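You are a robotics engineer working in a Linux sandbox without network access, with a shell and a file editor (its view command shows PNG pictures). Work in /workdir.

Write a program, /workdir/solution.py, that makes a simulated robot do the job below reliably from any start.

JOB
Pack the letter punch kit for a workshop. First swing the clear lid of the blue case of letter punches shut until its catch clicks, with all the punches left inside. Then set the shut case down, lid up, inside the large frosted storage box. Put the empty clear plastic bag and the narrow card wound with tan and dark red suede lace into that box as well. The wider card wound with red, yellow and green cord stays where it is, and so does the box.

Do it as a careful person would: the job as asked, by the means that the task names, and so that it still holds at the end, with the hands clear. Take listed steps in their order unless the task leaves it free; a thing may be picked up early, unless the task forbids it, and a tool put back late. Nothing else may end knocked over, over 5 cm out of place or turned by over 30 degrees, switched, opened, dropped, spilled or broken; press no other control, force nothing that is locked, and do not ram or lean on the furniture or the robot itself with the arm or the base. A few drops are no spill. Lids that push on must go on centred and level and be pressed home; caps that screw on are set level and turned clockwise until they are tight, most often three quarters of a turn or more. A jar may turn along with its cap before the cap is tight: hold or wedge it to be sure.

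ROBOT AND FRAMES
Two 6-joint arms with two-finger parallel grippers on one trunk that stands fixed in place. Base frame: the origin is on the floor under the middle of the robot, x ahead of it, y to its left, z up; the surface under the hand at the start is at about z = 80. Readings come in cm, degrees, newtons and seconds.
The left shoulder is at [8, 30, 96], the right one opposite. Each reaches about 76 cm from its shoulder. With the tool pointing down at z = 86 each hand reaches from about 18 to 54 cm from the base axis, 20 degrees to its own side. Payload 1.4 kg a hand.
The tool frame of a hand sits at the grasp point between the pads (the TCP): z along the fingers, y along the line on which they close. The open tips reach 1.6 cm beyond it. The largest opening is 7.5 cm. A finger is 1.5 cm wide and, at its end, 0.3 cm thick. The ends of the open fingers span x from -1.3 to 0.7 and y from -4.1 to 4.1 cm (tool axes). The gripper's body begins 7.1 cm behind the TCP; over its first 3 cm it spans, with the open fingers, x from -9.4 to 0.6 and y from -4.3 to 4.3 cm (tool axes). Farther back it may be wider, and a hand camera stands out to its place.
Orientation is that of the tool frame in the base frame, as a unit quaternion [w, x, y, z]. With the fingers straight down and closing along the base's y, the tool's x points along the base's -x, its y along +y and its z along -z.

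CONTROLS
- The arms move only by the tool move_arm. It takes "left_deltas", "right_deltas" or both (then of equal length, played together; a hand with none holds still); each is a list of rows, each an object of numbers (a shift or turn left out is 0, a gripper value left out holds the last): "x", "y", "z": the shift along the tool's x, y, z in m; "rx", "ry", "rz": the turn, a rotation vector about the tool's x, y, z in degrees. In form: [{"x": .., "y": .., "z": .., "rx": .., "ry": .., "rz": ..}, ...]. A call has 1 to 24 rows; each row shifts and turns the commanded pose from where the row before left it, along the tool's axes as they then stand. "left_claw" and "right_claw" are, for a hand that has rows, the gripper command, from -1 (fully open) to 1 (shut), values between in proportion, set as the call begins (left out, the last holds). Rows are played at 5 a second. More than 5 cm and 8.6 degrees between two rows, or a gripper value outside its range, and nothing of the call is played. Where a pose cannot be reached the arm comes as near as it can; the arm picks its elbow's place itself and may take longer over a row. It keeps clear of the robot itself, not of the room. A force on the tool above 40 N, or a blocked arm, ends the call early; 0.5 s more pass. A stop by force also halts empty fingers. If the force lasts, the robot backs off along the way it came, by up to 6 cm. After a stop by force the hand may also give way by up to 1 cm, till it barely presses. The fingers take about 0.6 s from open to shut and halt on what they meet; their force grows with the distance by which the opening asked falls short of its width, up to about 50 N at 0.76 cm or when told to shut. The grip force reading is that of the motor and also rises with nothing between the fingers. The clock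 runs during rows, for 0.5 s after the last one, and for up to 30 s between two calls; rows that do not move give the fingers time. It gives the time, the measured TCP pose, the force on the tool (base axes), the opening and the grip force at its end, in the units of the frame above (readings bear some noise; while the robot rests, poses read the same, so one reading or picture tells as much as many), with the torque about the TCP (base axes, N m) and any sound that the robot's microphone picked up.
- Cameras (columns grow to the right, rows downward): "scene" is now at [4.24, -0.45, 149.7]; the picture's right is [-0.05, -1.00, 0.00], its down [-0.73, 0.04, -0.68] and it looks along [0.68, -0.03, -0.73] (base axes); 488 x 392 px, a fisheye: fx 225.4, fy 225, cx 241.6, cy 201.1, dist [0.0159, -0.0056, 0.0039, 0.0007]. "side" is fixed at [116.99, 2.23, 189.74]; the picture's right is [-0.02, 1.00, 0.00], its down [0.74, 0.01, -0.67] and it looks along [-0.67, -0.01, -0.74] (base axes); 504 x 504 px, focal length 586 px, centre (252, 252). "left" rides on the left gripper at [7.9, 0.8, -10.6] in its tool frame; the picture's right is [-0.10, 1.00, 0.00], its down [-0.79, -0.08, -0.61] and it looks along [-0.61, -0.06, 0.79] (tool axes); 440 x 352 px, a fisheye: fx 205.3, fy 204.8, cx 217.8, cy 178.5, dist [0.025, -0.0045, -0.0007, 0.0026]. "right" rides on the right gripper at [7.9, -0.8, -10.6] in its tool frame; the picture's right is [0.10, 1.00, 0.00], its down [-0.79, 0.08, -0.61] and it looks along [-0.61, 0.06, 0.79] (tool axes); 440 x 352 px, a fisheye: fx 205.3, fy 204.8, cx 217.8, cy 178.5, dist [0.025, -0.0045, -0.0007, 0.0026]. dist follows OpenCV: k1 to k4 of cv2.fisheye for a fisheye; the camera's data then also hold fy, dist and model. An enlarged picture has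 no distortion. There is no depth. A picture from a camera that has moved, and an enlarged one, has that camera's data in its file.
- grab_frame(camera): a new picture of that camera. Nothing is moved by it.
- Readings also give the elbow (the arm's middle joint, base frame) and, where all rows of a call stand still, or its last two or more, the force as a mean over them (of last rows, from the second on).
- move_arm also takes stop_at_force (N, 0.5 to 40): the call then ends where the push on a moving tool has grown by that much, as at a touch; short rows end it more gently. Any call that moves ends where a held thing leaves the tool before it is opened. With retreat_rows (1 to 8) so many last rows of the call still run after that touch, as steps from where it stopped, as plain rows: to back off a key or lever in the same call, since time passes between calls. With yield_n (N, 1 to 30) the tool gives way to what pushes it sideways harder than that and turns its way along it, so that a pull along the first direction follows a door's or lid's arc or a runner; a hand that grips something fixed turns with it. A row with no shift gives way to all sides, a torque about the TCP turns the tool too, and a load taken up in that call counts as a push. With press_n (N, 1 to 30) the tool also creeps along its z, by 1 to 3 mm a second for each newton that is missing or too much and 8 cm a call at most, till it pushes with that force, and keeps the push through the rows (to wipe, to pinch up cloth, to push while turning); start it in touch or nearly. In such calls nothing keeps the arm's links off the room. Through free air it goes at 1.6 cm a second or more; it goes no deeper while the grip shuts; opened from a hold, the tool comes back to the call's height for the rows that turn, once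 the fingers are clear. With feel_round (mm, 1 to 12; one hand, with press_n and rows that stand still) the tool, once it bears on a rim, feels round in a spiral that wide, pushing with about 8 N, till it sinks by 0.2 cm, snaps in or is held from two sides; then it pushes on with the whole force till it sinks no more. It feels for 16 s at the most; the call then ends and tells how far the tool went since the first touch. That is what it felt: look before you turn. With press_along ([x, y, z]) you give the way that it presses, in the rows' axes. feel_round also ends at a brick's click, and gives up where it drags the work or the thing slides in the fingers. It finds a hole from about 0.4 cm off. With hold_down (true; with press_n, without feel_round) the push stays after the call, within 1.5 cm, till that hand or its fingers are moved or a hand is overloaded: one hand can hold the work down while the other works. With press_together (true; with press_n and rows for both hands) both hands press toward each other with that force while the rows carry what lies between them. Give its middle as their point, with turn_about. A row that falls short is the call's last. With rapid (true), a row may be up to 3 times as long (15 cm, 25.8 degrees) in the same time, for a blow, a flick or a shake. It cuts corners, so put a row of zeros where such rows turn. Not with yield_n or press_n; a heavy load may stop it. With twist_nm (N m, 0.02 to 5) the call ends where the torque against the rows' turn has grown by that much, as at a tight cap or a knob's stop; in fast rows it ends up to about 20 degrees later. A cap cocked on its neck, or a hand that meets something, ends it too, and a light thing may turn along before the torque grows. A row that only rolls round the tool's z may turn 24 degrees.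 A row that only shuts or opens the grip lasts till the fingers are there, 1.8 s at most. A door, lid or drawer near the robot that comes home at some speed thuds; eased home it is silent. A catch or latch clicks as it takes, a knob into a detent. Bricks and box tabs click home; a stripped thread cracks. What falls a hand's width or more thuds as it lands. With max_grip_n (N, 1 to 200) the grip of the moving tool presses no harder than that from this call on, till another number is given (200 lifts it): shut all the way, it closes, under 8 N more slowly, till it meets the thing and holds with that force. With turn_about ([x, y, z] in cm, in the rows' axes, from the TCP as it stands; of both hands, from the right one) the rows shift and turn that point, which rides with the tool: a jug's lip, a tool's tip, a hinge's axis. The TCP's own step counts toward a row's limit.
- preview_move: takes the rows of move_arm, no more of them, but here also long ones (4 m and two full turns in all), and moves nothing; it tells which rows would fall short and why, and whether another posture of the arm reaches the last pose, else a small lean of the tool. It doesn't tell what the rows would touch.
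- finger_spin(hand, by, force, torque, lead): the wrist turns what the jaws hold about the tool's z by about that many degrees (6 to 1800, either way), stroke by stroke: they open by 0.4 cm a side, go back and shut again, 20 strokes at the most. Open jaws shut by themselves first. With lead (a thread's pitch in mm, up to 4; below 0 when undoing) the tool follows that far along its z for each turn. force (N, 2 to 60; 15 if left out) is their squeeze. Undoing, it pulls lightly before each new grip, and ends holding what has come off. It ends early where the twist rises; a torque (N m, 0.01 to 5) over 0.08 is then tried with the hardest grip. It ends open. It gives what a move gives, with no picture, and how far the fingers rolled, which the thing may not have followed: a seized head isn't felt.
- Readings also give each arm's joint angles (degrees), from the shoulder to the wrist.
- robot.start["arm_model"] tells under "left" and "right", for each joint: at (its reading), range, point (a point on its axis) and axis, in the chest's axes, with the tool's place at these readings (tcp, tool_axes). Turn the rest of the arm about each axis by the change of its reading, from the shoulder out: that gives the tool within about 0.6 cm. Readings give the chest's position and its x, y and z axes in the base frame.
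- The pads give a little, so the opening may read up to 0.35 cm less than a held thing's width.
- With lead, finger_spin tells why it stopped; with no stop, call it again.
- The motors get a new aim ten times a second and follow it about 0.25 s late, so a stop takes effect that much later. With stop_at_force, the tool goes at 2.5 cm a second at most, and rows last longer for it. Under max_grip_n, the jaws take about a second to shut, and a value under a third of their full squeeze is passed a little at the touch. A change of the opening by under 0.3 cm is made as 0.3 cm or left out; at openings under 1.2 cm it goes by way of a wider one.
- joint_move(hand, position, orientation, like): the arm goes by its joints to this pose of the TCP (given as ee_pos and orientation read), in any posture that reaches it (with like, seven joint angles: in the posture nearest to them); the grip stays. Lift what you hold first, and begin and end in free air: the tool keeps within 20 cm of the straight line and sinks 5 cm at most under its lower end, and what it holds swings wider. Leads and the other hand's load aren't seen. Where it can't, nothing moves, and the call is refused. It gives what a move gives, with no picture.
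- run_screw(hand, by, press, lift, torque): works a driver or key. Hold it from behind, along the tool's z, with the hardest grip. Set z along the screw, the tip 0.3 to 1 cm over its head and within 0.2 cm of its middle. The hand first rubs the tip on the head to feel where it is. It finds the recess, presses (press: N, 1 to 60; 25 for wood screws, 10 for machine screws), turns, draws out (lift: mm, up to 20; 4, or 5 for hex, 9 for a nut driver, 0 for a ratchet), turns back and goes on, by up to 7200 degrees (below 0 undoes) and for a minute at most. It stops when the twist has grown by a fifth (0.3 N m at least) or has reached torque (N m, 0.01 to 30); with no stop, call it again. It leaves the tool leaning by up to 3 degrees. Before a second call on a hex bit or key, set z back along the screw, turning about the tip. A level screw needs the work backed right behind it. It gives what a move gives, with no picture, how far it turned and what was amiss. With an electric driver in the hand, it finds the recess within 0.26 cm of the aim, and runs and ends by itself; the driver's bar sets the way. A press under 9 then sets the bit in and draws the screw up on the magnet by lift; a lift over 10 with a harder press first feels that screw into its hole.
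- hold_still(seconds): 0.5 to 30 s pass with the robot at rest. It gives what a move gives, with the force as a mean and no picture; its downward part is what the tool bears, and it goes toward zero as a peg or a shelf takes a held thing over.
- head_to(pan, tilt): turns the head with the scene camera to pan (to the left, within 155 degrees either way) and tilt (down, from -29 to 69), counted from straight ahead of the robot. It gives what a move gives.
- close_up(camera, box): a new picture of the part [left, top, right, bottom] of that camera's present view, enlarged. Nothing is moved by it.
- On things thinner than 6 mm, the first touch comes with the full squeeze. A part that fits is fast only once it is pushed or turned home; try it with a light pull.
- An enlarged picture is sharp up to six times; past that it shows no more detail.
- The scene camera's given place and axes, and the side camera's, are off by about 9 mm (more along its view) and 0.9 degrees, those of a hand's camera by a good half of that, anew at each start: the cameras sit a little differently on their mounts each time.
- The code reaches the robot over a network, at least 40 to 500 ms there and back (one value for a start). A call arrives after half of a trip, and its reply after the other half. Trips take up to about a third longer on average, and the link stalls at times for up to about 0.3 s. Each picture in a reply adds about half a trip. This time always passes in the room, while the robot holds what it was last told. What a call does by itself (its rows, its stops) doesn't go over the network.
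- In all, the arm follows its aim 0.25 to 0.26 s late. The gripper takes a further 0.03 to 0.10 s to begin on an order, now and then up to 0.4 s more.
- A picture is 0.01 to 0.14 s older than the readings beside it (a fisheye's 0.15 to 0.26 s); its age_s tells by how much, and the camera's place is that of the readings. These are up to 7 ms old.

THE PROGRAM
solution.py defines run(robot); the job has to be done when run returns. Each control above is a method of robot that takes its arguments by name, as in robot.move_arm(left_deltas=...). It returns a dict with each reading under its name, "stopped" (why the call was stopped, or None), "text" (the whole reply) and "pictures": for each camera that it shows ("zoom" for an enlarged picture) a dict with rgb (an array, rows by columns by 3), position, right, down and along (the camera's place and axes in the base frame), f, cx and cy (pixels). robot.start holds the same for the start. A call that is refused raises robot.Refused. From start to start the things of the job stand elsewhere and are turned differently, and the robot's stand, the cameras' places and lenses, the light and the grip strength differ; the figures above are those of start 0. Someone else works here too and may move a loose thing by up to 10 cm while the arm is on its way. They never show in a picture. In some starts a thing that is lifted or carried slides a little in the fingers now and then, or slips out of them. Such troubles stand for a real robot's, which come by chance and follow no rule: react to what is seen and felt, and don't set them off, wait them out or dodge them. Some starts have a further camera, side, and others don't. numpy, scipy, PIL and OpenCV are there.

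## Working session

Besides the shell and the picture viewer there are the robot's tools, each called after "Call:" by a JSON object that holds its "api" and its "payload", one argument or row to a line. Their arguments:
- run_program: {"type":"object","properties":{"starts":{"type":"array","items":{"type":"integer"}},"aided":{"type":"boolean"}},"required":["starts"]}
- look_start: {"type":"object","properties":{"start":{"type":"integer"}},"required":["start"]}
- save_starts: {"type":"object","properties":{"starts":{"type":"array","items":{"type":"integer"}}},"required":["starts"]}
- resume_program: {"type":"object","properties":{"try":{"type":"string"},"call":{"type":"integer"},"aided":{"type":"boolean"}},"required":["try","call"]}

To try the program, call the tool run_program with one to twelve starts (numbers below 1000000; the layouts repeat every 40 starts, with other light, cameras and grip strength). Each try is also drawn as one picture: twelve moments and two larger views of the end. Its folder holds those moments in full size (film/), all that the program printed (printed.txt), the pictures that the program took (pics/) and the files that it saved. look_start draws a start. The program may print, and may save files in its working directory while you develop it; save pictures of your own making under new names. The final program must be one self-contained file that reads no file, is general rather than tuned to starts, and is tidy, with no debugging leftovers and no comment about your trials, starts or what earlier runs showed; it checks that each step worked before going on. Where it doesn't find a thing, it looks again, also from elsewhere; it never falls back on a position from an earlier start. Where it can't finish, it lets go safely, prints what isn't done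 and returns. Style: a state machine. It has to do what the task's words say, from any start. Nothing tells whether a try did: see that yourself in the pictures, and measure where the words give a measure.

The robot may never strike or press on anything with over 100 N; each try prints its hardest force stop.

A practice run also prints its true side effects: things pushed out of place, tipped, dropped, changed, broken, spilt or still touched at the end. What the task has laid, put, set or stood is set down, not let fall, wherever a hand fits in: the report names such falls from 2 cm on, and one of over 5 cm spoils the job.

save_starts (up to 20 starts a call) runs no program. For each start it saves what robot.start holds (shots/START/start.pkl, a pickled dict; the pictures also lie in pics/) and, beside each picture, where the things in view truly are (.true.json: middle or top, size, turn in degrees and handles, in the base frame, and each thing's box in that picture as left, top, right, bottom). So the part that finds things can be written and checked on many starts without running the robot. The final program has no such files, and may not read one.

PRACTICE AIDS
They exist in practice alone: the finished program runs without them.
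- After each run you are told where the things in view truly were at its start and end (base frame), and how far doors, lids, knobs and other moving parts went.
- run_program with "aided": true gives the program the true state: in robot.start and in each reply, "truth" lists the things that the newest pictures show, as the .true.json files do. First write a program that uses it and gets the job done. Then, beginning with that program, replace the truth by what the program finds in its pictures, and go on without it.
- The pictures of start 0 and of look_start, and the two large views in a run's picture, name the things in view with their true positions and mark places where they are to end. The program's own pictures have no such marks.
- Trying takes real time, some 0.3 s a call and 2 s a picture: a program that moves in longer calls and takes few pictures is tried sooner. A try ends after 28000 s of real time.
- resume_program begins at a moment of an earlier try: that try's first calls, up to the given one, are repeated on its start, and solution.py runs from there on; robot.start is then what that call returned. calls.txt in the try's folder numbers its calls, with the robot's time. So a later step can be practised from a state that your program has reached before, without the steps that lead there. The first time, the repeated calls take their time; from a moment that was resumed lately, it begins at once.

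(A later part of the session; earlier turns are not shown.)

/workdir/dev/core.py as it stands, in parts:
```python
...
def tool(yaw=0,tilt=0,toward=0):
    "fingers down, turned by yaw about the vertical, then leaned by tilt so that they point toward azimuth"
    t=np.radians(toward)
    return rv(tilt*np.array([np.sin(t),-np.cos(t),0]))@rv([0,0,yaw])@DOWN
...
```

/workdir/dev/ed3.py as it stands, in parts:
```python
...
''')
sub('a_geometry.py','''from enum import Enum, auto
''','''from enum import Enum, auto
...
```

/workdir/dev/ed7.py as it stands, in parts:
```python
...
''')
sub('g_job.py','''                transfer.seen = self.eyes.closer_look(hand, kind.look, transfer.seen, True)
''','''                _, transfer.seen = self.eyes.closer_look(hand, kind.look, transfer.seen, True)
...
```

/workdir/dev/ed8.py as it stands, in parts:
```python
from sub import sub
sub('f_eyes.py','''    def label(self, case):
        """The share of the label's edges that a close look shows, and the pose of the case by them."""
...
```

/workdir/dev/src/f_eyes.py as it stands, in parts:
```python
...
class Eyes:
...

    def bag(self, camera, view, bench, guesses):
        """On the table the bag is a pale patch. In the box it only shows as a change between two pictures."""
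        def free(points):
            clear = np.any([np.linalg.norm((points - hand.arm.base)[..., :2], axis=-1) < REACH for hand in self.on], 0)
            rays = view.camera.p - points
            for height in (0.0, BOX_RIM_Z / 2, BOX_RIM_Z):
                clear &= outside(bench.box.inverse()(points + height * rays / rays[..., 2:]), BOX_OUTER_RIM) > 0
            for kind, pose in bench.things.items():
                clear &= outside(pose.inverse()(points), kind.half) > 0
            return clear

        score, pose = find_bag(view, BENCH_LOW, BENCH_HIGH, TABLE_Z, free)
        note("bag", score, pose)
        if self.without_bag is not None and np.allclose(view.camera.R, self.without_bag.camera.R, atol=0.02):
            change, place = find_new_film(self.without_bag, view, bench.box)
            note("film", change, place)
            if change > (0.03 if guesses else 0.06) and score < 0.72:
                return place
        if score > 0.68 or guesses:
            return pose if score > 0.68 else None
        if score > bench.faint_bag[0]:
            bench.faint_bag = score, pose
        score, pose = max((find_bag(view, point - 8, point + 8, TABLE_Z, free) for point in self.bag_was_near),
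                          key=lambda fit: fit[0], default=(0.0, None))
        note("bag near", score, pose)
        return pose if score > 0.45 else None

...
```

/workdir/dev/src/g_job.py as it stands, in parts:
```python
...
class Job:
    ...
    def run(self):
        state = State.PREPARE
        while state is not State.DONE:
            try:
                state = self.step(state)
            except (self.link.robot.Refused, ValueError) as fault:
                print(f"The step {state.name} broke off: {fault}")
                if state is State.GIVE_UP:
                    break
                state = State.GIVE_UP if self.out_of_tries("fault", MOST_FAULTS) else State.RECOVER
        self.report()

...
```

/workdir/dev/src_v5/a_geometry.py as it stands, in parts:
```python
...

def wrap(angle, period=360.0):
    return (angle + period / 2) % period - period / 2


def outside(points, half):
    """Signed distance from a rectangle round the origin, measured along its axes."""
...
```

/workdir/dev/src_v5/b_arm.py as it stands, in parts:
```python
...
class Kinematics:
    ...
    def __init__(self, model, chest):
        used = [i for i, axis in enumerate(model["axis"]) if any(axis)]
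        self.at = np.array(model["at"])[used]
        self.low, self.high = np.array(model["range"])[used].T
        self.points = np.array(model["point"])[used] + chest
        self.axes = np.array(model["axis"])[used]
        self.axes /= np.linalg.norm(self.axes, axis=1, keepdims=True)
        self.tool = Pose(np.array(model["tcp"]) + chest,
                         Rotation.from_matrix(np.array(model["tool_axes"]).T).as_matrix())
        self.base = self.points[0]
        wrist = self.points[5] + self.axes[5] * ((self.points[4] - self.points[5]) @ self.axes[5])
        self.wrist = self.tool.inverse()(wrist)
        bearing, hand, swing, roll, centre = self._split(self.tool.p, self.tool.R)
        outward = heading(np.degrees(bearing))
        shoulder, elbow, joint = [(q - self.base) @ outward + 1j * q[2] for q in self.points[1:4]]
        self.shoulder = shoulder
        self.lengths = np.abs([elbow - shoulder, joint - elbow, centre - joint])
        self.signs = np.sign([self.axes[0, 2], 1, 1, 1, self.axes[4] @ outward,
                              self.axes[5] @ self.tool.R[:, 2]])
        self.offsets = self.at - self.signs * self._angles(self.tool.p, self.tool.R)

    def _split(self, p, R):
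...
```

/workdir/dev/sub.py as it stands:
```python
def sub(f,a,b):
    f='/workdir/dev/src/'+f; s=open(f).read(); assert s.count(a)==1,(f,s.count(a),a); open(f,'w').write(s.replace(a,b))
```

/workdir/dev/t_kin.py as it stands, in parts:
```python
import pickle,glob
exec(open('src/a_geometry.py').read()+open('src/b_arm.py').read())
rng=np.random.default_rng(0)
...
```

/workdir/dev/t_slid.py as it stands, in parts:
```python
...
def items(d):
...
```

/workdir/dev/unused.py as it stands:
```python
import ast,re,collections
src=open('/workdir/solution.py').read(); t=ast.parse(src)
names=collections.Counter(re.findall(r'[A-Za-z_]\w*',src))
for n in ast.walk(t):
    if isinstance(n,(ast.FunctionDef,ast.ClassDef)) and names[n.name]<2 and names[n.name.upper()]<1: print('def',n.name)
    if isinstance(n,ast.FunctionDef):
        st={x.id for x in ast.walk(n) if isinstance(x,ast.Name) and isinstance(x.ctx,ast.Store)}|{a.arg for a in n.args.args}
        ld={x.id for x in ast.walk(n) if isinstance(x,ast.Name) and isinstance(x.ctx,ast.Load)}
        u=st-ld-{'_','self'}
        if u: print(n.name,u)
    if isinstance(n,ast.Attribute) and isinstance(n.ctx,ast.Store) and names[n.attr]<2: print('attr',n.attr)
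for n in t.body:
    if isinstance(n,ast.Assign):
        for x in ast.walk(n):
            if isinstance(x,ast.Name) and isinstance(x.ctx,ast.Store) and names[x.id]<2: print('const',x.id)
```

```bash
cd /workdir/dev; cat > ed9.py <<'E'
from sub import sub
sub('a_geometry.py','''def wrap(angle, period=360.0):
    return (angle + period / 2) % period - period / 2


''','')
sub('b_arm.py','bearing, hand, swing, roll, centre = self._split(self.tool.p, self.tool.R)','bearing, *_, centre = self._split(self.tool.p, self.tool.R)')
sub('g_job.py','except (self.link.robot.Refused, ValueError) as fault','except (self.link.robot.Refused, LookupError, ValueError) as fault')
sub('f_eyes.py','def bag(self, camera, view, bench, guesses):','def bag(self, _camera, view, bench, guesses):')
E
python3 ed9.py; echo "def wrap(a,p=360.): return (a+p/2)%p-p/2" >> load.py; ./build.sh; python3 unused.py; md5sum ../solution.py
```

```text
def __call__
def __matmul__
bag {'_camera'}
79b0dab8c3201b270f32c7af546aea6c  ../solution.py
```

Call:
{"api": "run_program", "payload": {
  "starts": [187,188,189,190,191,192,193,194,195,196,197,198]
}}

```text
start 187: the program ran to its end; ended at 557 s after 250 calls; force stops 0; side effects: none; picture: runs/028_start187/film.png
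truly, at the start (base frame, cm): punch case lid middle [49.1, 5.0, 85.7], turned to 105.0 degrees (shut 0.0, open 105.0); letter punch case middle [42.3, 5.0, 81.4], turned -90.0 degrees; frosted storage box top [40.6, -32.1, 80.3], turned -105.0 degrees; clear cord bag middle [42.5, 24.0, 81.2]; frosted storage box middle [40.6, -32.1, 85.2], turned -105.0 degrees; suede lace card middle [44.3, 46.1, 81.2], turned 115.0 degrees; letter punch middle [40.5, 12.5, 82.6], turned -90.0 degrees; letter punch middle [42.5, 12.5, 82.6], turned -90.0 degrees; letter punch middle [44.5, 12.5, 82.6], turned -90.0 degrees; letter punch middle [40.5, 11.0, 82.6], turned -90.0 degrees; letter punch middle [42.5, 11.0, 82.6], turned -90.0 degrees; letter punch middle [44.5, 11.0, 82.6], turned -90.0 degrees; letter punch middle [40.5, 9.5, 82.6], turned -90.0 degrees; letter punch middle [42.5, 9.5, 82.6], turned -90.0 degrees; letter punch middle [44.5, 9.5, 82.6], turned -90.0 degrees; letter punch middle [40.5, 8.0, 82.6], turned -90.0 degrees
truly, at the end (base frame, cm): punch case lid middle [41.6, -25.6, 85.1], turned to -0.0 degrees (shut 0.0, open 105.0); letter punch case middle [41.4, -25.6, 81.8], turned -107.0 degrees; frosted storage box top [40.6, -32.1, 80.3], turned -105.0 degrees; clear cord bag middle [40.6, -40.9, 80.8]; frosted storage box middle [40.6, -32.1, 85.2], turned -105.0 degrees; suede lace card middle [39.3, -40.9, 82.0], turned 162.0 degrees; letter punch middle [37.5, -32.3, 83.0], turned -107.0 degrees; letter punch middle [38.0, -30.8, 83.0], turned -107.0 degrees; letter punch middle [39.4, -32.8, 83.0], turned -107.0 degrees
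truly, parts that move: punch case lid turns from 0 (shut) to 105 (open) degrees: 105 at the start, -0 to 105 on the way, -0 at the end; coil winder crank turns from 0 (shut) to 360 (open) degrees: 0 at the start, 0 to 0 on the way, 0 at the end; copper wire reel turns from 0 (shut) to 360 (open) degrees: 0 at the start, 0 to 0 on the way, 0 at the end; spray bottle trigger turns from 0 (shut) to 20 (open) degrees: -0 at the start, -0 to -0 on the way, -0 at the end
The kit is packed.

start 188: the program ran to its end; ended at 532 s after 259 calls; force stops 0; side effects: none; picture: runs/028_start188/film.png
truly, at the start (base frame, cm): punch case lid middle [49.1, -15.0, 85.7], turned to 105.0 degrees (shut 0.0, open 105.0); letter punch case middle [42.3, -15.0, 81.4], turned -90.0 degrees; frosted storage box top [40.5, -53.9, 80.3], turned -72.0 degrees; clear cord bag middle [42.5, 4.0, 81.2]; frosted storage box middle [40.5, -53.9, 85.2], turned -72.0 degrees; suede lace card middle [48.3, 20.7, 81.2], turned 85.0 degrees; letter punch middle [40.5, -22.5, 82.6], turned -90.0 degrees; letter punch middle [42.5, -22.5, 82.6], turned -90.0 degrees; letter punch middle [44.5, -22.5, 82.6], turned -90.0 degrees; letter punch middle [40.5, -21.0, 82.6], turned -90.0 degrees; letter punch middle [42.5, -21.0, 82.6], turned -90.0 degrees; letter punch middle [44.5, -21.0, 82.6], turned -90.0 degrees; letter punch middle [40.5, -19.5, 82.6], turned -90.0 degrees; letter punch middle [42.5, -19.5, 82.6], turned -90.0 degrees; letter punch middle [44.5, -19.5, 82.6], turned -90.0 degrees; letter punch middle [40.5, -18.0, 82.6], turned -90.0 degrees
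truly, at the end (base frame, cm): punch case lid middle [38.6, -47.7, 85.1], turned to -0.0 degrees (shut 0.0, open 105.0); letter punch case middle [38.7, -47.6, 81.8], turned 107.0 degrees; frosted storage box top [40.5, -53.9, 80.3], turned -72.0 degrees; clear cord bag middle [43.7, -60.5, 80.9]; frosted storage box middle [40.5, -53.9, 85.2], turned -72.0 degrees; suede lace card middle [42.5, -62.1, 81.8], turned -166.0 degrees; letter punch middle [35.3, -44.0, 83.0], turned 107.0 degrees; letter punch middle [35.7, -45.4, 83.0], turned 107.0 degrees; letter punch middle [34.8, -42.5, 83.0], turned 107.0 degrees; letter punch middle [36.2, -46.8, 83.0], turned 107.0 degrees; letter punch middle [34.4, -41.1, 83.0], turned 107.0 degrees; letter punch middle [36.6, -48.3, 83.0], turned 107.0 degrees; letter punch middle [37.1, -49.7, 83.0], turned 107.0 degrees; letter punch middle [37.5, -51.1, 83.0], turned 107.0 degrees; letter punch middle [38.0, -52.6, 83.0], turned 107.0 degrees; letter punch middle [38.4, -54.0, 83.0], turned 107.0 degrees
truly, parts that move: punch case lid turns from 0 (shut) to 105 (open) degrees: 105 at the start, -0 to 105 on the way, -0 at the end; coil winder crank turns from 0 (shut) to 360 (open) degrees: 0 at the start, 0 to 0 on the way, 0 at the end; copper wire reel turns from 0 (shut) to 360 (open) degrees: 0 at the start, 0 to 0 on the way, 0 at the end; punch guide turns from 0 (shut) to 100 (open) degrees: -0 at the start, -0 to -0 on the way, -0 at the end; spray bottle trigger turns from 0 (shut) to 20 (open) degrees: -0 at the start, -0 to -0 on the way, -0 at the end
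The kit is packed.

start 189: the program ran to its end; ended at 589 s after 308 calls; force stops 0; side effects: none; picture: runs/028_start189/film.png
truly, at the start (base frame, cm): punch case lid middle [49.1, 0.0, 85.7], turned to 105.0 degrees (shut 0.0, open 105.0); letter punch case middle [42.3, 0.0, 81.4], turned -90.0 degrees; frosted storage box top [45.1, -43.3, 80.3], turned -95.0 degrees; clear cord bag middle [42.5, 19.0, 81.2]; frosted storage box middle [45.1, -43.3, 85.2], turned -95.0 degrees; suede lace card middle [35.3, 44.9, 81.2], turned 172.0 degrees; letter punch middle [40.5, 7.5, 82.6], turned -90.0 degrees; letter punch middle [42.5, 7.5, 82.6], turned -90.0 degrees; letter punch middle [44.5, 7.5, 82.6], turned -90.0 degrees; letter punch middle [40.5, 6.0, 82.6], turned -90.0 degrees; letter punch middle [42.5, 6.0, 82.6], turned -90.0 degrees; letter punch middle [44.5, 6.0, 82.6], turned -90.0 degrees; letter punch middle [40.5, -7.5, 82.6], turned -90.0 degrees; letter punch middle [40.5, 4.5, 82.6], turned -90.0 degrees; letter punch middle [42.5, -7.5, 82.6], turned -90.0 degrees; letter punch middle [42.5, 4.5, 82.6], turned -90.0 degrees
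truly, at the end (base frame, cm): punch case lid middle [45.6, -36.8, 85.1], turned to -0.0 degrees (shut 0.0, open 105.0); letter punch case middle [45.4, -36.8, 81.8], turned -95.0 degrees; frosted storage box top [45.1, -43.3, 80.3], turned -95.0 degrees; clear cord bag middle [47.5, -53.1, 81.2]; frosted storage box middle [45.1, -43.3, 85.2], turned -95.0 degrees; suede lace card middle [43.9, -52.2, 81.7], turned -5.0 degrees; letter punch middle [42.9, -44.1, 83.0], turned -95.0 degrees; letter punch middle [43.0, -42.6, 83.0], turned -95.0 degrees; letter punch middle [43.2, -41.1, 83.0], turned -95.0 degrees
truly, parts that move: punch case lid turns from 0 (shut) to 105 (open) degrees: 105 at the start, -0 to 105 on the way, -0 at the end; coil winder crank turns from 0 (shut) to 360 (open) degrees: 0 at the start, 0 to 0 on the way, 0 at the end; copper wire reel turns from 0 (shut) to 360 (open) degrees: 0 at the start, 0 to 0 on the way, 0 at the end; punch guide turns from 0 (shut) to 100 (open) degrees: -0 at the start, -0 to -0 on the way, -0 at the end; hole press ram slides from 0 (shut) to 28 (open) mm: 0 at the start, 0 to 0 on the way, 0 at the end; spray bottle trigger turns from 0 (shut) to 20 (open) degrees: -0 at the start, -0 to -0 on the way, -0 at the end; ultrasonic cleaner start key slides from 0 (shut) to 2 (open) mm: -0 at the start, -0 to -0 on the way, -0 at the end
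The bag was set down in the box and shows nowhere else, but cannot be made out there.
The kit is packed.

start 190: the program ran to its end; ended at 534 s after 268 calls; force stops 0; side effects: none; picture: runs/028_start190/film.png
truly, at the start (base frame, cm): punch case lid middle [54.1, 0.0, 85.7], turned to 105.0 degrees (shut 0.0, open 105.0); letter punch case middle [47.3, 0.0, 81.4], turned -90.0 degrees; frosted storage box top [45.2, -38.2, 80.3], turned -83.0 degrees; clear cord bag middle [47.5, 19.0, 81.2]; frosted storage box middle [45.2, -38.2, 85.2], turned -83.0 degrees; suede lace card middle [50.1, 43.1, 81.2], turned 21.0 degrees; letter punch middle [45.5, -7.5, 82.6], turned -90.0 degrees; letter punch middle [45.5, 7.5, 82.6], turned -90.0 degrees; letter punch middle [47.5, -7.5, 82.6], turned -90.0 degrees; letter punch middle [47.5, 7.5, 82.6], turned -90.0 degrees; letter punch middle [49.5, -7.5, 82.6], turned -90.0 degrees; letter punch middle [49.5, 7.5, 82.6], turned -90.0 degrees; letter punch middle [45.5, -6.0, 82.6], turned -90.0 degrees; letter punch middle [45.5, 6.0, 82.6], turned -90.0 degrees; letter punch middle [47.5, -6.0, 82.6], turned -90.0 degrees; letter punch middle [47.5, 6.0, 82.6], turned -90.0 degrees
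truly, at the end (base frame, cm): punch case lid middle [47.0, -44.0, 85.1], turned to -0.0 degrees (shut 0.0, open 105.0); letter punch case middle [47.1, -43.9, 81.8], turned 98.0 degrees; frosted storage box top [45.2, -38.2, 80.3], turned -83.0 degrees; clear cord bag middle [43.9, -29.0, 80.8]; frosted storage box middle [45.2, -38.2, 85.2], turned -83.0 degrees; suede lace card middle [44.0, -29.8, 82.0], turned 5.0 degrees; letter punch middle [45.3, -47.2, 83.0], turned 98.0 degrees; letter punch middle [45.5, -48.7, 83.0], turned 98.0 degrees; letter punch middle [45.1, -45.7, 83.0], turned 98.0 degrees; letter punch middle [45.8, -50.2, 83.0], turned 98.0 degrees; letter punch middle [44.9, -44.3, 83.0], turned 98.0 degrees; letter punch middle [46.0, -51.7, 83.0], turned 98.0 degrees; letter punch middle [44.7, -42.8, 83.0], turned 98.0 degrees; letter punch middle [44.5, -41.3, 83.0], turned 98.0 degrees; letter punch middle [44.3, -39.8, 83.0], turned 98.0 degrees; letter punch middle [44.1, -38.3, 83.0], turned 98.0 degrees
truly, parts that move: punch case lid turns from 0 (shut) to 105 (open) degrees: 105 at the start, -0 to 105 on the way, -0 at the end; coil winder crank turns from 0 (shut) to 360 (open) degrees: 0 at the start, 0 to 0 on the way, 0 at the end; copper wire reel turns from 0 (shut) to 360 (open) degrees: 0 at the start, 0 to 0 on the way, 0 at the end; spray bottle trigger turns from 0 (shut) to 20 (open) degrees: -0 at the start, -0 to -0 on the way, -0 at the end; ultrasonic cleaner start key slides from 0 (shut) to 2 (open) mm: -0 at the start, -0 to -0 on the way, -0 at the end; punch guide turns from 0 (shut) to 100 (open) degrees: -0 at the start, -0 to -0 on the way, -0 at the end
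The kit is packed.

start 191: the program ran to its end; ended at 513 s after 264 calls; force stops 0; side effects: none; picture: runs/028_start191/film.png
truly, at the start (base frame, cm): punch case lid middle [44.1, 5.0, 85.7], turned to 105.0 degrees (shut 0.0, open 105.0); letter punch case middle [37.3, 5.0, 81.4], turned -90.0 degrees; frosted storage box top [38.0, -23.5, 80.3], turned -102.0 degrees; clear cord bag middle [37.5, 24.0, 81.2]; frosted storage box middle [38.0, -23.5, 85.2], turned -102.0 degrees; suede lace card middle [39.0, 43.8, 81.2], turned -159.0 degrees; letter punch middle [39.5, 12.5, 82.6], turned -90.0 degrees; letter punch middle [37.5, 12.5, 82.6], turned -90.0 degrees; letter punch middle [35.5, 12.5, 82.6], turned -90.0 degrees; letter punch middle [39.5, 11.0, 82.6], turned -90.0 degrees; letter punch middle [37.5, 11.0, 82.6], turned -90.0 degrees; letter punch middle [35.5, 11.0, 82.6], turned -90.0 degrees; letter punch middle [39.5, 9.5, 82.6], turned -90.0 degrees; letter punch middle [37.5, 9.5, 82.6], turned -90.0 degrees; letter punch middle [35.5, 9.5, 82.6], turned -90.0 degrees; letter punch middle [39.5, 8.0, 82.6], turned -90.0 degrees
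truly, at the end (base frame, cm): punch case lid middle [41.6, -17.6, 85.1], turned to -0.0 degrees (shut 0.0, open 105.0); letter punch case middle [41.4, -17.6, 81.8], turned -102.0 degrees; frosted storage box top [38.0, -23.5, 80.3], turned -102.0 degrees; clear cord bag middle [37.6, -33.4, 80.8]; frosted storage box middle [38.0, -23.5, 85.2], turned -102.0 degrees; suede lace card middle [35.9, -32.1, 81.8], turned 168.0 degrees
truly, parts that move: punch case lid turns from 0 (shut) to 105 (open) degrees: 105 at the start, -0 to 105 on the way, -0 at the end; coil winder crank turns from 0 (shut) to 360 (open) degrees: 0 at the start, 0 to 0 on the way, 0 at the end; copper wire reel turns from 0 (shut) to 360 (open) degrees: 0 at the start, 0 to 0 on the way, 0 at the end; spray bottle trigger turns from 0 (shut) to 20 (open) degrees: -0 at the start, -0 to -0 on the way, -0 at the end; ultrasonic cleaner start key slides from 0 (shut) to 2 (open) mm: -0 at the start, -0 to -0 on the way, -0 at the end
The kit is packed.

start 192: the program ran to its end; ended at 575 s after 322 calls; force stops 0; side effects: none; picture: runs/028_start192/film.png
truly, at the start (base frame, cm): punch case lid middle [54.1, 0.0, 85.7], turned to 105.0 degrees (shut 0.0, open 105.0); letter punch case middle [47.3, 0.0, 81.4], turned -90.0 degrees; frosted storage box top [46.9, -31.8, 80.3], turned -109.0 degrees; clear cord bag middle [47.5, 19.0, 81.2]; frosted storage box middle [46.9, -31.8, 85.2], turned -109.0 degrees; suede lace card middle [50.8, 41.1, 81.2], turned 105.0 degrees; letter punch middle [45.5, 7.5, 82.6], turned -90.0 degrees; letter punch middle [47.5, 7.5, 82.6], turned -90.0 degrees; letter punch middle [49.5, 7.5, 82.6], turned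 -90.0 degrees; letter punch middle [45.5, 6.0, 82.6], turned -90.0 degrees; letter punch middle [47.5, 6.0, 82.6], turned -90.0 degrees; letter punch middle [49.5, 6.0, 82.6], turned -90.0 degrees; letter punch middle [45.5, 4.5, 82.6], turned -90.0 degrees; letter punch middle [45.5, -7.5, 82.6], turned -90.0 degrees; letter punch middle [47.5, 4.5, 82.6], turned -90.0 degrees; letter punch middle [49.5, 4.5, 82.6], turned -90.0 degrees
truly, at the end (base frame, cm): punch case lid middle [44.3, -38.3, 85.1], turned to -0.0 degrees (shut 0.0, open 105.0); letter punch case middle [44.1, -38.3, 81.8], turned -109.0 degrees; frosted storage box top [46.9, -31.8, 80.3], turned -109.0 degrees; clear cord bag middle [49.1, -22.8, 80.8]; frosted storage box middle [46.9, -31.8, 85.2], turned -109.0 degrees; suede lace card middle [50.2, -23.2, 81.9], turned -21.0 degrees; letter punch middle [39.9, -44.8, 83.0], turned -109.0 degrees
truly, parts that move: punch case lid turns from 0 (shut) to 105 (open) degrees: 105 at the start, -0 to 105 on the way, -0 at the end; coil winder crank turns from 0 (shut) to 360 (open) degrees: 0 at the start, 0 to 0 on the way, 0 at the end; copper wire reel turns from 0 (shut) to 360 (open) degrees: 0 at the start, 0 to 0 on the way, 0 at the end; spray bottle trigger turns from 0 (shut) to 20 (open) degrees: -0 at the start, -0 to -0 on the way, -0 at the end
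The kit is packed.

start 193: the program ran to its end; ended at 518 s after 251 calls; force stops 0; side effects: none; picture: runs/028_start193/film.png
truly, at the start (base frame, cm): punch case lid middle [44.1, 10.0, 85.7], turned to 105.0 degrees (shut 0.0, open 105.0); letter punch case middle [37.3, 10.0, 81.4], turned -90.0 degrees; frosted storage box top [37.9, -26.0, 80.3], turned -81.0 degrees; clear cord bag middle [37.5, 29.0, 81.2]; frosted storage box middle [37.9, -26.0, 85.2], turned -81.0 degrees; suede lace card middle [36.4, 40.7, 81.2], turned -85.0 degrees; letter punch middle [39.5, 17.5, 82.6], turned -90.0 degrees; letter punch middle [37.5, 17.5, 82.6], turned -90.0 degrees; letter punch middle [35.5, 17.5, 82.6], turned -90.0 degrees; letter punch middle [39.5, 16.0, 82.6], turned -90.0 degrees; letter punch middle [37.5, 16.0, 82.6], turned -90.0 degrees; letter punch middle [35.5, 16.0, 82.6], turned -90.0 degrees; letter punch middle [39.5, 14.5, 82.6], turned -90.0 degrees; letter punch middle [37.5, 14.5, 82.6], turned -90.0 degrees; letter punch middle [35.5, 14.5, 82.6], turned -90.0 degrees; letter punch middle [39.5, 13.0, 82.6], turned -90.0 degrees
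truly, at the end (base frame, cm): punch case lid middle [37.5, -19.2, 85.1], turned to -0.0 degrees (shut 0.0, open 105.0); letter punch case middle [37.3, -19.2, 81.8], turned -81.0 degrees; frosted storage box top [37.9, -26.0, 80.3], turned -81.0 degrees; clear cord bag middle [37.5, -35.5, 80.8]; frosted storage box middle [37.9, -26.0, 85.2], turned -81.0 degrees; suede lace card middle [39.2, -34.7, 81.9], turned -175.0 degrees; letter punch middle [36.7, -26.9, 83.0], turned -82.0 degrees
truly, parts that move: punch case lid turns from 0 (shut) to 105 (open) degrees: 105 at the start, -0 to 105 on the way, -0 at the end; coil winder crank turns from 0 (shut) to 360 (open) degrees: 0 at the start, 0 to 0 on the way, 0 at the end; copper wire reel turns from 0 (shut) to 360 (open) degrees: 0 at the start, 0 to 0 on the way, 0 at the end; punch guide turns from 0 (shut) to 100 (open) degrees: -0 at the start, -0 to -0 on the way, -0 at the end
The kit is packed.

start 194: the program ran to its end; ended at 520 s after 251 calls; force stops 0; side effects: none; picture: runs/028_start194/film.png
truly, at the start (base frame, cm): punch case lid middle [49.1, 5.0, 85.7], turned to 105.0 degrees (shut 0.0, open 105.0); letter punch case middle [42.3, 5.0, 81.4], turned -90.0 degrees; frosted storage box top [39.3, -31.4, 80.3], turned 103.0 degrees; clear cord bag middle [42.5, 24.0, 81.2]; frosted storage box middle [39.3, -31.4, 85.2], turned 103.0 degrees; suede lace card middle [40.5, 50.1, 81.2], turned 49.0 degrees; letter punch middle [40.5, 12.5, 82.6], turned -90.0 degrees; letter punch middle [42.5, 12.5, 82.6], turned -90.0 degrees; letter punch middle [44.5, 12.5, 82.6], turned -90.0 degrees; letter punch middle [40.5, 11.0, 82.6], turned -90.0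 degrees; letter punch middle [42.5, 11.0, 82.6], turned -90.0 degrees; letter punch middle [44.5, 11.0, 82.6], turned -90.0 degrees; letter punch middle [40.5, 9.5, 82.6], turned -90.0 degrees; letter punch middle [42.5, 9.5, 82.6], turned -90.0 degrees; letter punch middle [44.5, 9.5, 82.6], turned -90.0 degrees; letter punch middle [40.5, 8.0, 82.6], turned -90.0 degrees
truly, at the end (base frame, cm): punch case lid middle [38.3, -25.5, 85.1], turned to -0.0 degrees (shut 0.0, open 105.0); letter punch case middle [38.1, -25.6, 81.8], turned -78.0 degrees; frosted storage box top [39.3, -31.4, 80.3], turned 103.0 degrees; clear cord bag middle [41.8, -39.8, 80.8]; frosted storage box middle [39.3, -31.4, 85.2], turned 103.0 degrees; suede lace card middle [41.2, -40.5, 81.8], turned 11.0 degrees; letter punch middle [37.9, -33.3, 83.0], turned -78.0 degrees; letter punch middle [37.6, -31.9, 83.0], turned -78.0 degrees; letter punch middle [37.3, -30.4, 83.0], turned -78.0 degrees; letter punch middle [37.0, -28.9, 83.0], turned -78.0 degrees; letter punch middle [39.9, -32.9, 83.0], turned -78.0 degrees; letter punch middle [36.6, -27.5, 83.0], turned -78.0 degrees; letter punch middle [39.6, -31.4, 83.0], turned -78.0 degrees; letter punch middle [36.3, -26.0, 83.0], turned -77.0 degrees; letter punch middle [41.9, -32.5, 83.0], turned -78.0 degrees
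truly, parts that move: punch case lid turns from 0 (shut) to 105 (open) degrees: 105 at the start, -0 to 105 on the way, -0 at the end; coil winder crank turns from 0 (shut) to 360 (open) degrees: 0 at the start, 0 to 0 on the way, 0 at the end; spray bottle trigger turns from 0 (shut) to 20 (open) degrees: -0 at the start, -0 to -0 on the way, -0 at the end
The kit is packed.

start 195: the program ran to its end; ended at 468 s after 220 calls; force stops 0; side effects: none; picture: runs/028_start195/film.png
truly, at the start (base frame, cm): punch case lid middle [44.1, 0.0, 85.7], turned to 105.0 degrees (shut 0.0, open 105.0); letter punch case middle [37.3, 0.0, 81.4], turned -90.0 degrees; frosted storage box top [36.4, -27.9, 80.3], turned -78.0 degrees; clear cord bag middle [37.5, 19.0, 81.2]; frosted storage box middle [36.4, -27.9, 85.2], turned -78.0 degrees; suede lace card middle [39.6, 31.5, 81.2], turned -101.0 degrees; letter punch middle [39.5, 7.5, 82.6], turned -90.0 degrees; letter punch middle [37.5, 7.5, 82.6], turned -90.0 degrees; letter punch middle [39.5, -7.5, 82.6], turned -90.0 degrees; letter punch middle [35.5, 7.5, 82.6], turned -90.0 degrees; letter punch middle [37.5, -7.5, 82.6], turned -90.0 degrees; letter punch middle [35.5, -7.5, 82.6], turned -90.0 degrees; letter punch middle [39.5, 6.0, 82.6], turned -90.0 degrees; letter punch middle [37.5, 6.0, 82.6], turned -90.0 degrees; letter punch middle [39.5, -6.0, 82.6], turned -90.0 degrees; letter punch middle [35.5, 6.0, 82.6], turned -90.0 degrees
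truly, at the end (base frame, cm): punch case lid middle [35.7, -20.7, 85.1], turned to -0.0 degrees (shut 0.0, open 105.0); letter punch case middle [35.9, -20.6, 81.8], turned 101.0 degrees; frosted storage box top [36.4, -27.9, 80.3], turned -79.0 degrees; clear cord bag middle [36.8, -36.5, 80.8]; frosted storage box middle [36.4, -27.9, 85.2], turned -79.0 degrees; suede lace card middle [38.3, -36.0, 81.8], turned -173.0 degrees; letter punch middle [35.1, -28.4, 83.0], turned 101.0 degrees; letter punch middle [34.8, -27.0, 83.0], turned 101.0 degrees; letter punch middle [34.5, -25.5, 83.0], turned 101.0 degrees; letter punch middle [37.2, -28.0, 83.0], turned 101.0 degrees; letter punch middle [34.2, -24.0, 83.0], turned 101.0 degrees; letter punch middle [36.9, -26.6, 83.0], turned 101.0 degrees; letter punch middle [33.9, -22.5, 83.0], turned 101.0 degrees; letter punch middle [36.6, -25.1, 83.0], turned 101.0 degrees; letter punch middle [39.2, -27.7, 83.0], turned 101.0 degrees
truly, parts that move: punch case lid turns from 0 (shut) to 105 (open) degrees: 105 at the start, -0 to 105 on the way, -0 at the end
The kit is packed.

start 196: the program ran to its end; ended at 628 s after 259 calls; force stops 0; side effects: none; picture: runs/028_start196/film.png
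truly, at the start (base frame, cm): punch case lid middle [49.1, 5.0, 85.7], turned to 105.0 degrees (shut 0.0, open 105.0); letter punch case middle [42.3, 5.0, 81.4], turned -90.0 degrees; frosted storage box top [45.2, -26.4, 80.3], turned 95.0 degrees; clear cord bag middle [42.5, 24.0, 81.2]; frosted storage box middle [45.2, -26.4, 85.2], turned 95.0 degrees; suede lace card middle [37.9, 49.1, 81.2], turned -125.0 degrees; letter punch middle [40.5, 12.5, 82.6], turned -90.0 degrees; letter punch middle [42.5, 12.5, 82.6], turned -90.0 degrees; letter punch middle [44.5, 12.5, 82.6], turned -90.0 degrees; letter punch middle [40.5, 11.0, 82.6], turned -90.0 degrees; letter punch middle [42.5, 11.0, 82.6], turned -90.0 degrees; letter punch middle [44.5, 11.0, 82.6], turned -90.0 degrees; letter punch middle [40.5, 9.5, 82.6], turned -90.0 degrees; letter punch middle [42.5, 9.5, 82.6], turned -90.0 degrees; letter punch middle [44.5, 9.5, 82.6], turned -90.0 degrees; letter punch middle [40.5, 8.0, 82.6], turned -90.0 degrees
truly, at the end (base frame, cm): punch case lid middle [46.4, -32.8, 85.1], turned to -0.0 degrees (shut 0.0, open 105.0); letter punch case middle [46.6, -32.8, 81.8], turned 96.0 degrees; frosted storage box top [45.2, -26.4, 80.3], turned 95.0 degrees; clear cord bag middle [45.3, -16.6, 80.8]; frosted storage box middle [45.2, -26.4, 85.2], turned 95.0 degrees; suede lace card middle [44.0, -18.2, 81.9], turned 2.0 degrees
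truly, parts that move: punch case lid turns from 0 (shut) to 105 (open) degrees: 105 at the start, -0 to 105 on the way, -0 at the end; coil winder crank turns from 0 (shut) to 360 (open) degrees: 0 at the start, 0 to 0 on the way, 0 at the end; copper wire reel turns from 0 (shut) to 360 (open) degrees: 0 at the start, 0 to 0 on the way, 0 at the end; spray bottle trigger turns from 0 (shut) to 20 (open) degrees: -0 at the start, -0 to -0 on the way, -0 at the end; punch guide turns from 0 (shut) to 100 (open) degrees: -0 at the start, -0 to -0 on the way, -0 at the end
The kit is packed.

start 197: the program ran to its end; ended at 580 s after 323 calls; force stops 0; side effects: none; picture: runs/028_start197/film.png
truly, at the start (base frame, cm): punch case lid middle [49.1, 5.0, 85.7], turned to 105.0 degrees (shut 0.0, open 105.0); letter punch case middle [42.3, 5.0, 81.4], turned -90.0 degrees; frosted storage box top [37.2, -22.7, 80.3], turned -86.0 degrees; clear cord bag middle [42.5, 24.0, 81.2]; frosted storage box middle [37.2, -22.7, 85.2], turned -86.0 degrees; suede lace card middle [48.4, 50.3, 81.2], turned -80.0 degrees; letter punch middle [40.5, 12.5, 82.6], turned -90.0 degrees; letter punch middle [42.5, 12.5, 82.6], turned -90.0 degrees; letter punch middle [44.5, 12.5, 82.6], turned -90.0 degrees; letter punch middle [40.5, 11.0, 82.6], turned -90.0 degrees; letter punch middle [42.5, 11.0, 82.6], turned -90.0 degrees; letter punch middle [44.5, 11.0, 82.6], turned -90.0 degrees; letter punch middle [40.5, 9.5, 82.6], turned -90.0 degrees; letter punch middle [42.5, 9.5, 82.6], turned -90.0 degrees; letter punch middle [44.5, 9.5, 82.6], turned -90.0 degrees; letter punch middle [40.5, 8.0, 82.6], turned -90.0 degrees
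truly, at the end (base frame, cm): punch case lid middle [36.4, -16.3, 85.1], turned to -0.0 degrees (shut 0.0, open 105.0); letter punch case middle [36.6, -16.2, 81.8], turned 94.0 degrees; frosted storage box top [37.2, -22.7, 80.3], turned -86.0 degrees; clear cord bag middle [36.6, -31.2, 80.9]; frosted storage box middle [37.2, -22.7, 85.2], turned -86.0 degrees; suede lace card middle [37.7, -31.6, 81.8], turned -178.0 degrees
truly, parts that move: punch case lid turns from 0 (shut) to 105 (open) degrees: 105 at the start, -0 to 105 on the way, -0 at the end; coil winder crank turns from 0 (shut) to 360 (open) degrees: 0 at the start, 0 to 0 on the way, 0 at the end; copper wire reel turns from 0 (shut) to 360 (open) degrees: 0 at the start, 0 to 0 on the way, 0 at the end; spray bottle trigger turns from 0 (shut) to 20 (open) degrees: -0 at the start, -0 to -0 on the way, -0 at the end; ultrasonic cleaner lid turns from 0 (shut) to 98 (open) degrees: -0 at the start, -0 to -0 on the way, -0 at the end
The kit is packed.

start 198: the program ran to its end; ended at 534 s after 257 calls; force stops 0; side effects: none; picture: runs/028_start198/film.png
truly, at the start (base frame, cm): punch case lid middle [54.1, 0.0, 85.7], turned to 105.0 degrees (shut 0.0, open 105.0); letter punch case middle [47.3, 0.0, 81.4], turned -90.0 degrees; frosted storage box top [48.7, -32.0, 80.3], turned -97.0 degrees; clear cord bag middle [47.5, 19.0, 81.2]; frosted storage box middle [48.7, -32.0, 85.2], turned -97.0 degrees; suede lace card middle [43.7, 38.8, 81.2], turned -39.0 degrees; letter punch middle [45.5, 7.5, 82.6], turned -90.0 degrees; letter punch middle [47.5, 7.5, 82.6], turned -90.0 degrees; letter punch middle [49.5, 7.5, 82.6], turned -90.0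 degrees; letter punch middle [45.5, 6.0, 82.6], turned -90.0 degrees; letter punch middle [47.5, 6.0, 82.6], turned -90.0 degrees; letter punch middle [49.5, 6.0, 82.6], turned -90.0 degrees; letter punch middle [45.5, 4.5, 82.6], turned -90.0 degrees; letter punch middle [45.5, -7.5, 82.6], turned -90.0 degrees; letter punch middle [47.5, 4.5, 82.6], turned -90.0 degrees; letter punch middle [49.5, 4.5, 82.6], turned -90.0 degrees
truly, at the end (base frame, cm): punch case lid middle [49.8, -26.0, 85.1], turned to -0.0 degrees (shut 0.0, open 105.0); letter punch case middle [49.6, -26.1, 81.8], turned -98.0 degrees; frosted storage box top [48.7, -32.0, 80.3], turned -97.0 degrees; clear cord bag middle [45.0, -39.9, 81.0]; frosted storage box middle [48.7, -32.0, 85.2], turned -97.0 degrees; suede lace card middle [47.5, -41.9, 81.8], turned 169.0 degrees
truly, parts that move: punch case lid turns from 0 (shut) to 105 (open) degrees: 105 at the start, -0 to 105 on the way, -0 at the end; coil winder crank turns from 0 (shut) to 360 (open) degrees: 0 at the start, 0 to 0 on the way, 0 at the end; spray bottle trigger turns from 0 (shut) to 20 (open) degrees: -0 at the start, -0 to -0 on the way, -0 at the end; copper wire reel turns from 0 (shut) to 360 (open) degrees: 0 at the start, 0 to 0 on the way, 0 at the end
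The kit is packed.
```

```bash
cd /workdir; md5sum solution.py; ls runs | tail -14; ls runs/028_start187 runs/028_start187/film; head -c 1500 runs/028_start187/calls.txt; echo; cat runs/028_start189/printed.txt
```

```text
79b0dab8c3201b270f32c7af546aea6c  solution.py
027_start183
027_start184
028_start187
028_start188
028_start189
028_start190
028_start191
028_start192
028_start193
028_start194
028_start195
028_start196
028_start197
028_start198
runs/028_start187:
calls.txt
film
film.png
pics
printed.txt
solution.py

runs/028_start187/film:
00_0s.png
01_26s.png
02_63s.png
03_86s.png
04_116s.png
05_147s.png
06_201s.png
07_249s.png
08_304s.png
09_366s.png
10_499s.png
11_557s.png
1 1.9 s move_arm
2 4.1 s move_arm
3 9.0 s move_arm
4 10.5 s hold_still
5 10.8 s grab_frame
6 11.3 s close_up
7 13.9 s move_arm
8 16.0 s move_arm
9 20.9 s move_arm
10 22.4 s hold_still
11 22.7 s grab_frame
12 23.2 s close_up
13 25.4 s head_to
14 25.7 s grab_frame
15 31.6 s close_up
16 36.0 s close_up
17 38.7 s close_up
18 41.6 s move_arm
19 45.5 s move_arm
20 49.3 s move_arm
21 50.8 s hold_still
22 51.2 s grab_frame
23 52.0 s close_up
24 54.8 s move_arm
25 57.6 s move_arm
26 59.5 s move_arm
27 61.4 s move_arm
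28 63.0 s move_arm
29 64.9 s move_arm
30 66.6 s move_arm
31 68.3 s move_arm
32 69.8 s move_arm
33 73.4 s move_arm
34 77.1 s move_arm
35 79.5 s move_arm
36 81.8 s move_arm
37 85.7 s move_arm
38 89.6 s move_arm
39 89.9 s grab_frame
40 90.5 s close_up
41 94.7 s close_up
42 97.3 s close_up
43 101.1 s move_arm
44 104.8 s move_arm
45 108.5 s move_arm
46 109.9 s hold_still
47 110.3 s grab_frame
48 116.1 s move_arm
49 117.5 s hold_still
50 117.8 s grab_frame
51 118.5 s close_up
52 119.2 s close_up
53 122.3 s move_arm
54 123.8 s hold_still
55 124.2 s close_up
56 126.2 s move_arm
57 127.6 s hold_still
58 128.0 s close_up
59 130.2 s move_arm
60 131.6 s hold_still
61 132.1 s close_up
62 134.0 s move_arm
63 135.5 s hold_still
64 135.9 s close_up
65 137.9 s move_arm
66 139.5 s move_arm
67 141.2 s move_arm
68 142.9 s move_arm
69 144.6 s move_arm
70 146.9 s move_arm
71 150.6 s move_arm
72 152.0 s move_arm
73 153.5 s hold_still
74 153.8 s close_up
75 157.9 s move_arm
76 158.4 s close_up
7
The bag was set down in the box and shows nowhere else, but cannot be made out there.
The kit is packed.
```

View /workdir/runs/028_start189/film.png

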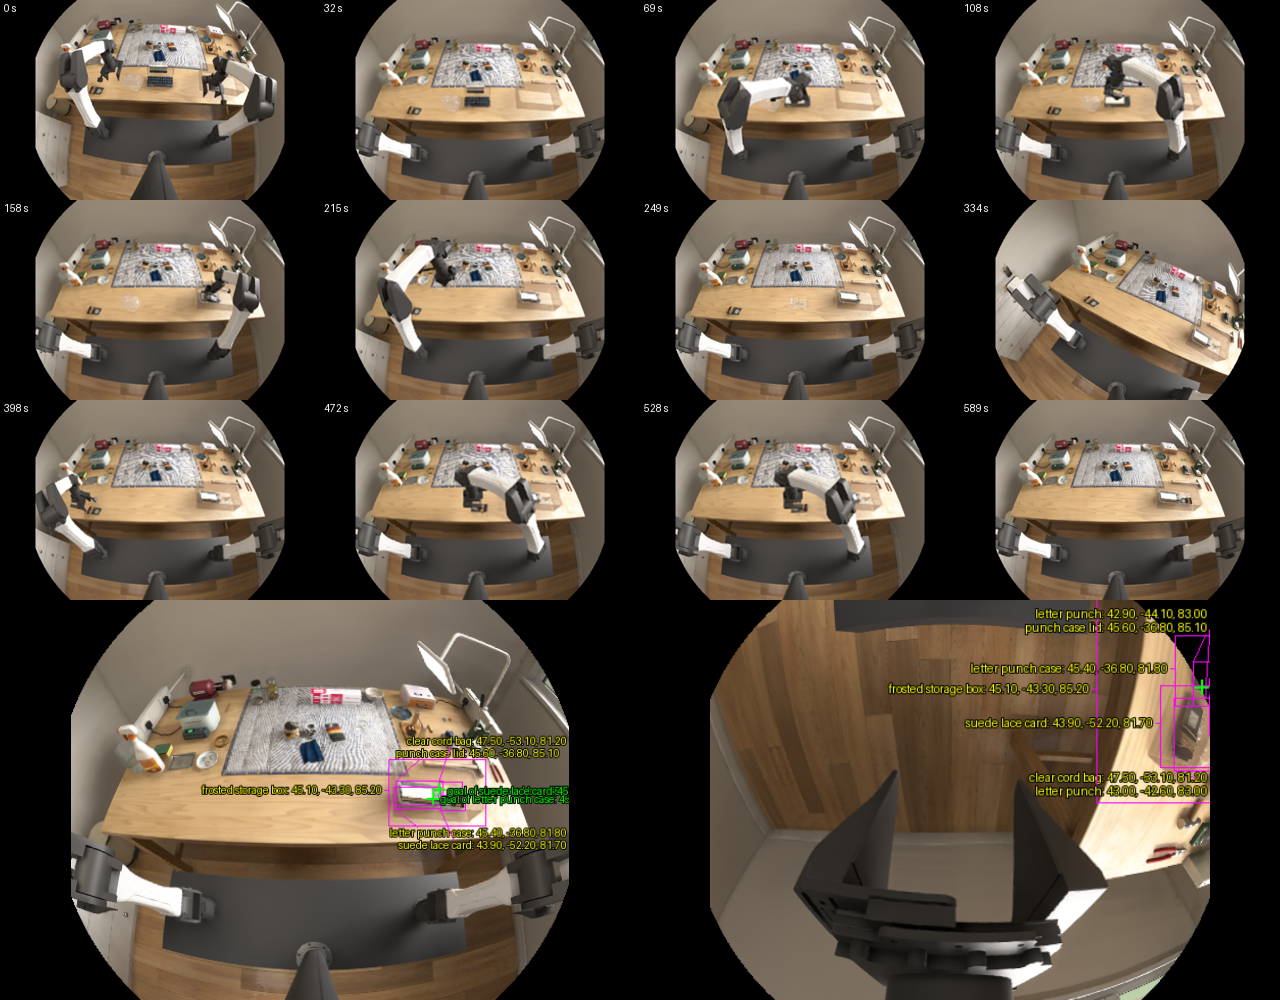

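```bash
cd /workdir; cat > dev/meas.py <<'E'
import numpy as np
# start: box x,y,yaw ; case x,y,yaw ; bag x,y ; card x,y,z   (from the report of run 028)
D={187:(40.6,-32.1,-105,41.4,-25.6,-107,40.6,-40.9,39.3,-40.9,82.0),188:(40.5,-53.9,-72,38.7,-47.6,107,43.7,-60.5,42.5,-62.1,81.8),
189:(45.1,-43.3,-95,45.4,-36.8,-95,47.5,-53.1,43.9,-52.2,81.7),190:(45.2,-38.2,-83,47.1,-43.9,98,43.9,-29.0,44.0,-29.8,82.0),
191:(38.0,-23.5,-102,41.4,-17.6,-102,37.6,-33.4,35.9,-32.1,81.8),192:(46.9,-31.8,-109,44.1,-38.3,-109,49.1,-22.8,50.2,-23.2,81.9),
193:(37.9,-26.0,-81,37.3,-19.2,-81,37.5,-35.5,39.2,-34.7,81.9),194:(39.3,-31.4,103,38.1,-25.6,-78,41.8,-39.8,41.2,-40.5,81.8),
195:(36.4,-27.9,-79,35.9,-20.6,101,36.8,-36.5,38.3,-36.0,81.8),196:(45.2,-26.4,95,46.6,-32.8,96,45.3,-16.6,44.0,-18.2,81.9),
197:(37.2,-22.7,-86,36.6,-16.2,94,36.6,-31.2,37.7,-31.6,81.8),198:(48.7,-32.0,-97,49.6,-26.1,-98,45.0,-39.9,47.5,-41.9,81.8)}
for s,d in D.items():
    a=np.radians(d[2]);R=np.array([[np.cos(a),np.sin(a)],[-np.sin(a),np.cos(a)]]);f=lambda x,y:(R@[x-d[0],y-d[1]]).round(1)
    print(s,'case',f(*d[3:5]),'bag',f(*d[6:8]),'card',f(*d[8:10]))
E
python3 dev/meas.py; for d in runs/028_*; do echo "${d#runs/028_} $(awk 'NF>4' $d/calls.txt | head -5 | cut -c1-120 | tr '\n' ';')"; done; ls runs/028_start187/pics | head -12; ls runs/028_start187/pics | tail -6
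```

```text
187 case [-6.5 -0.9] bag [8.5 2.3] card [8.8 1. ]
188 case [-6.5  0.2] bag [7.3 1. ] card [ 8.4 -0.6]
189 case [-6.5 -0.3] bag [9.6 3.2] card [ 9.  -0.4]
190 case [5.9 1.2] bag [-9.3 -0.2] card [-8.5 -0.2]
191 case [-6.5  2.1] bag [9.8 1.7] card [ 8.8 -0.3]
192 case [ 7.1 -0.5] bag [-9.2 -0.8] card [-9.2  0.3]
193 case [-6.8  0.5] bag [ 9.3 -1.9] card [ 8.8 -0.1]
194 case [ 5.9 -0.1] bag [-8.7 -0.5] card [-9.3  0.2]
195 case [-7.3  0.9] bag [ 8.5 -1.2] card [8.3 0.3]
196 case [-6.5 -0.8] bag [ 9.8 -1. ] card [8.3 0.5]
197 case [-6.5 -0.1] bag [ 8.4 -1.2] card [ 8.9 -0.1]
198 case [-6.   0.2] bag [ 8.3 -2.7] card [10.  0.]
start187 
start188 
start189 
start190 
start191 
start192 
start193 
start194 
start195 
start196 
start197 
start198 
000_left.json
000_left.png
000_right.json
000_right.png
000_scene.json
000_scene.png
000_side.json
000_side.png
006_left.json
006_left.png
007_zoom.json
007_zoom.png
287_zoom.json
287_zoom.png
288_zoom.json
288_zoom.png
289_zoom.json
289_zoom.png
```

```bash
cd /workdir; cat > dev/seq.py <<'E'
import sys,glob,json,os,re,numpy as np
# one letter per call; a recovery shows as a hold_still that is followed by a move and not by a picture
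for d in sys.argv[1:]:
    C=[l.split() for l in open(d+'/calls.txt') if l[0].isdigit()]
    t=np.array([0]+[float(c[1]) for c in C]);dt=np.diff(t);n=[c[3] for c in C]
    rec=[(i+1,round(t[i+1])) for i in range(len(n)-1) if n[i]=='hold_still' and n[i+1]=='move_arm']
    print(d.split('_')[-1],'recover at',rec,'head turns',n.count('head_to')-1)
E
python3 dev/seq.py runs/027_start17[4-9] runs/027_start18[23]; echo; python3 dev/seq.py runs/028_*; python3 - <<'E'
import json,glob
print(json.load(open('/workdir/runs/028_start187/pics/287_zoom.json')))
E
```

```text
start174 recover at [] head turns 0
start175 recover at [(72, 132)] head turns 0
start176 recover at [(288, 588)] head turns 0
start177 recover at [(86, 171), (249, 518)] head turns 0
start178 recover at [] head turns 0
start179 recover at [(90, 169)] head turns 0
start182 recover at [(75, 142), (258, 485)] head turns 0
start183 recover at [(175, 350)] head turns 0

start187 recover at [] head turns 0
start188 recover at [(195, 410)] head turns 3
start189 recover at [(257, 490)] head turns 5
start190 recover at [] head turns 0
start191 recover at [(104, 192)] head turns 0
start192 recover at [] head turns 0
start193 recover at [(120, 239)] head turns 0
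start194 recover at [] head turns 0
start195 recover at [] head turns 0
start196 recover at [] head turns 0
start197 recover at [] head turns 0
start198 recover at [] head turns 0
{'position': [2.7, 0.02, 147.84], 'right': [0.0015, -1.0, 0.0], 'down': [-0.8668, -0.0013, -0.4986], 'along': [0.4986, 0.0008, -0.8668], 'f': 739.1, 'cx': -104.0, 'cy': 278.6, 'age_s': 0.2}
```

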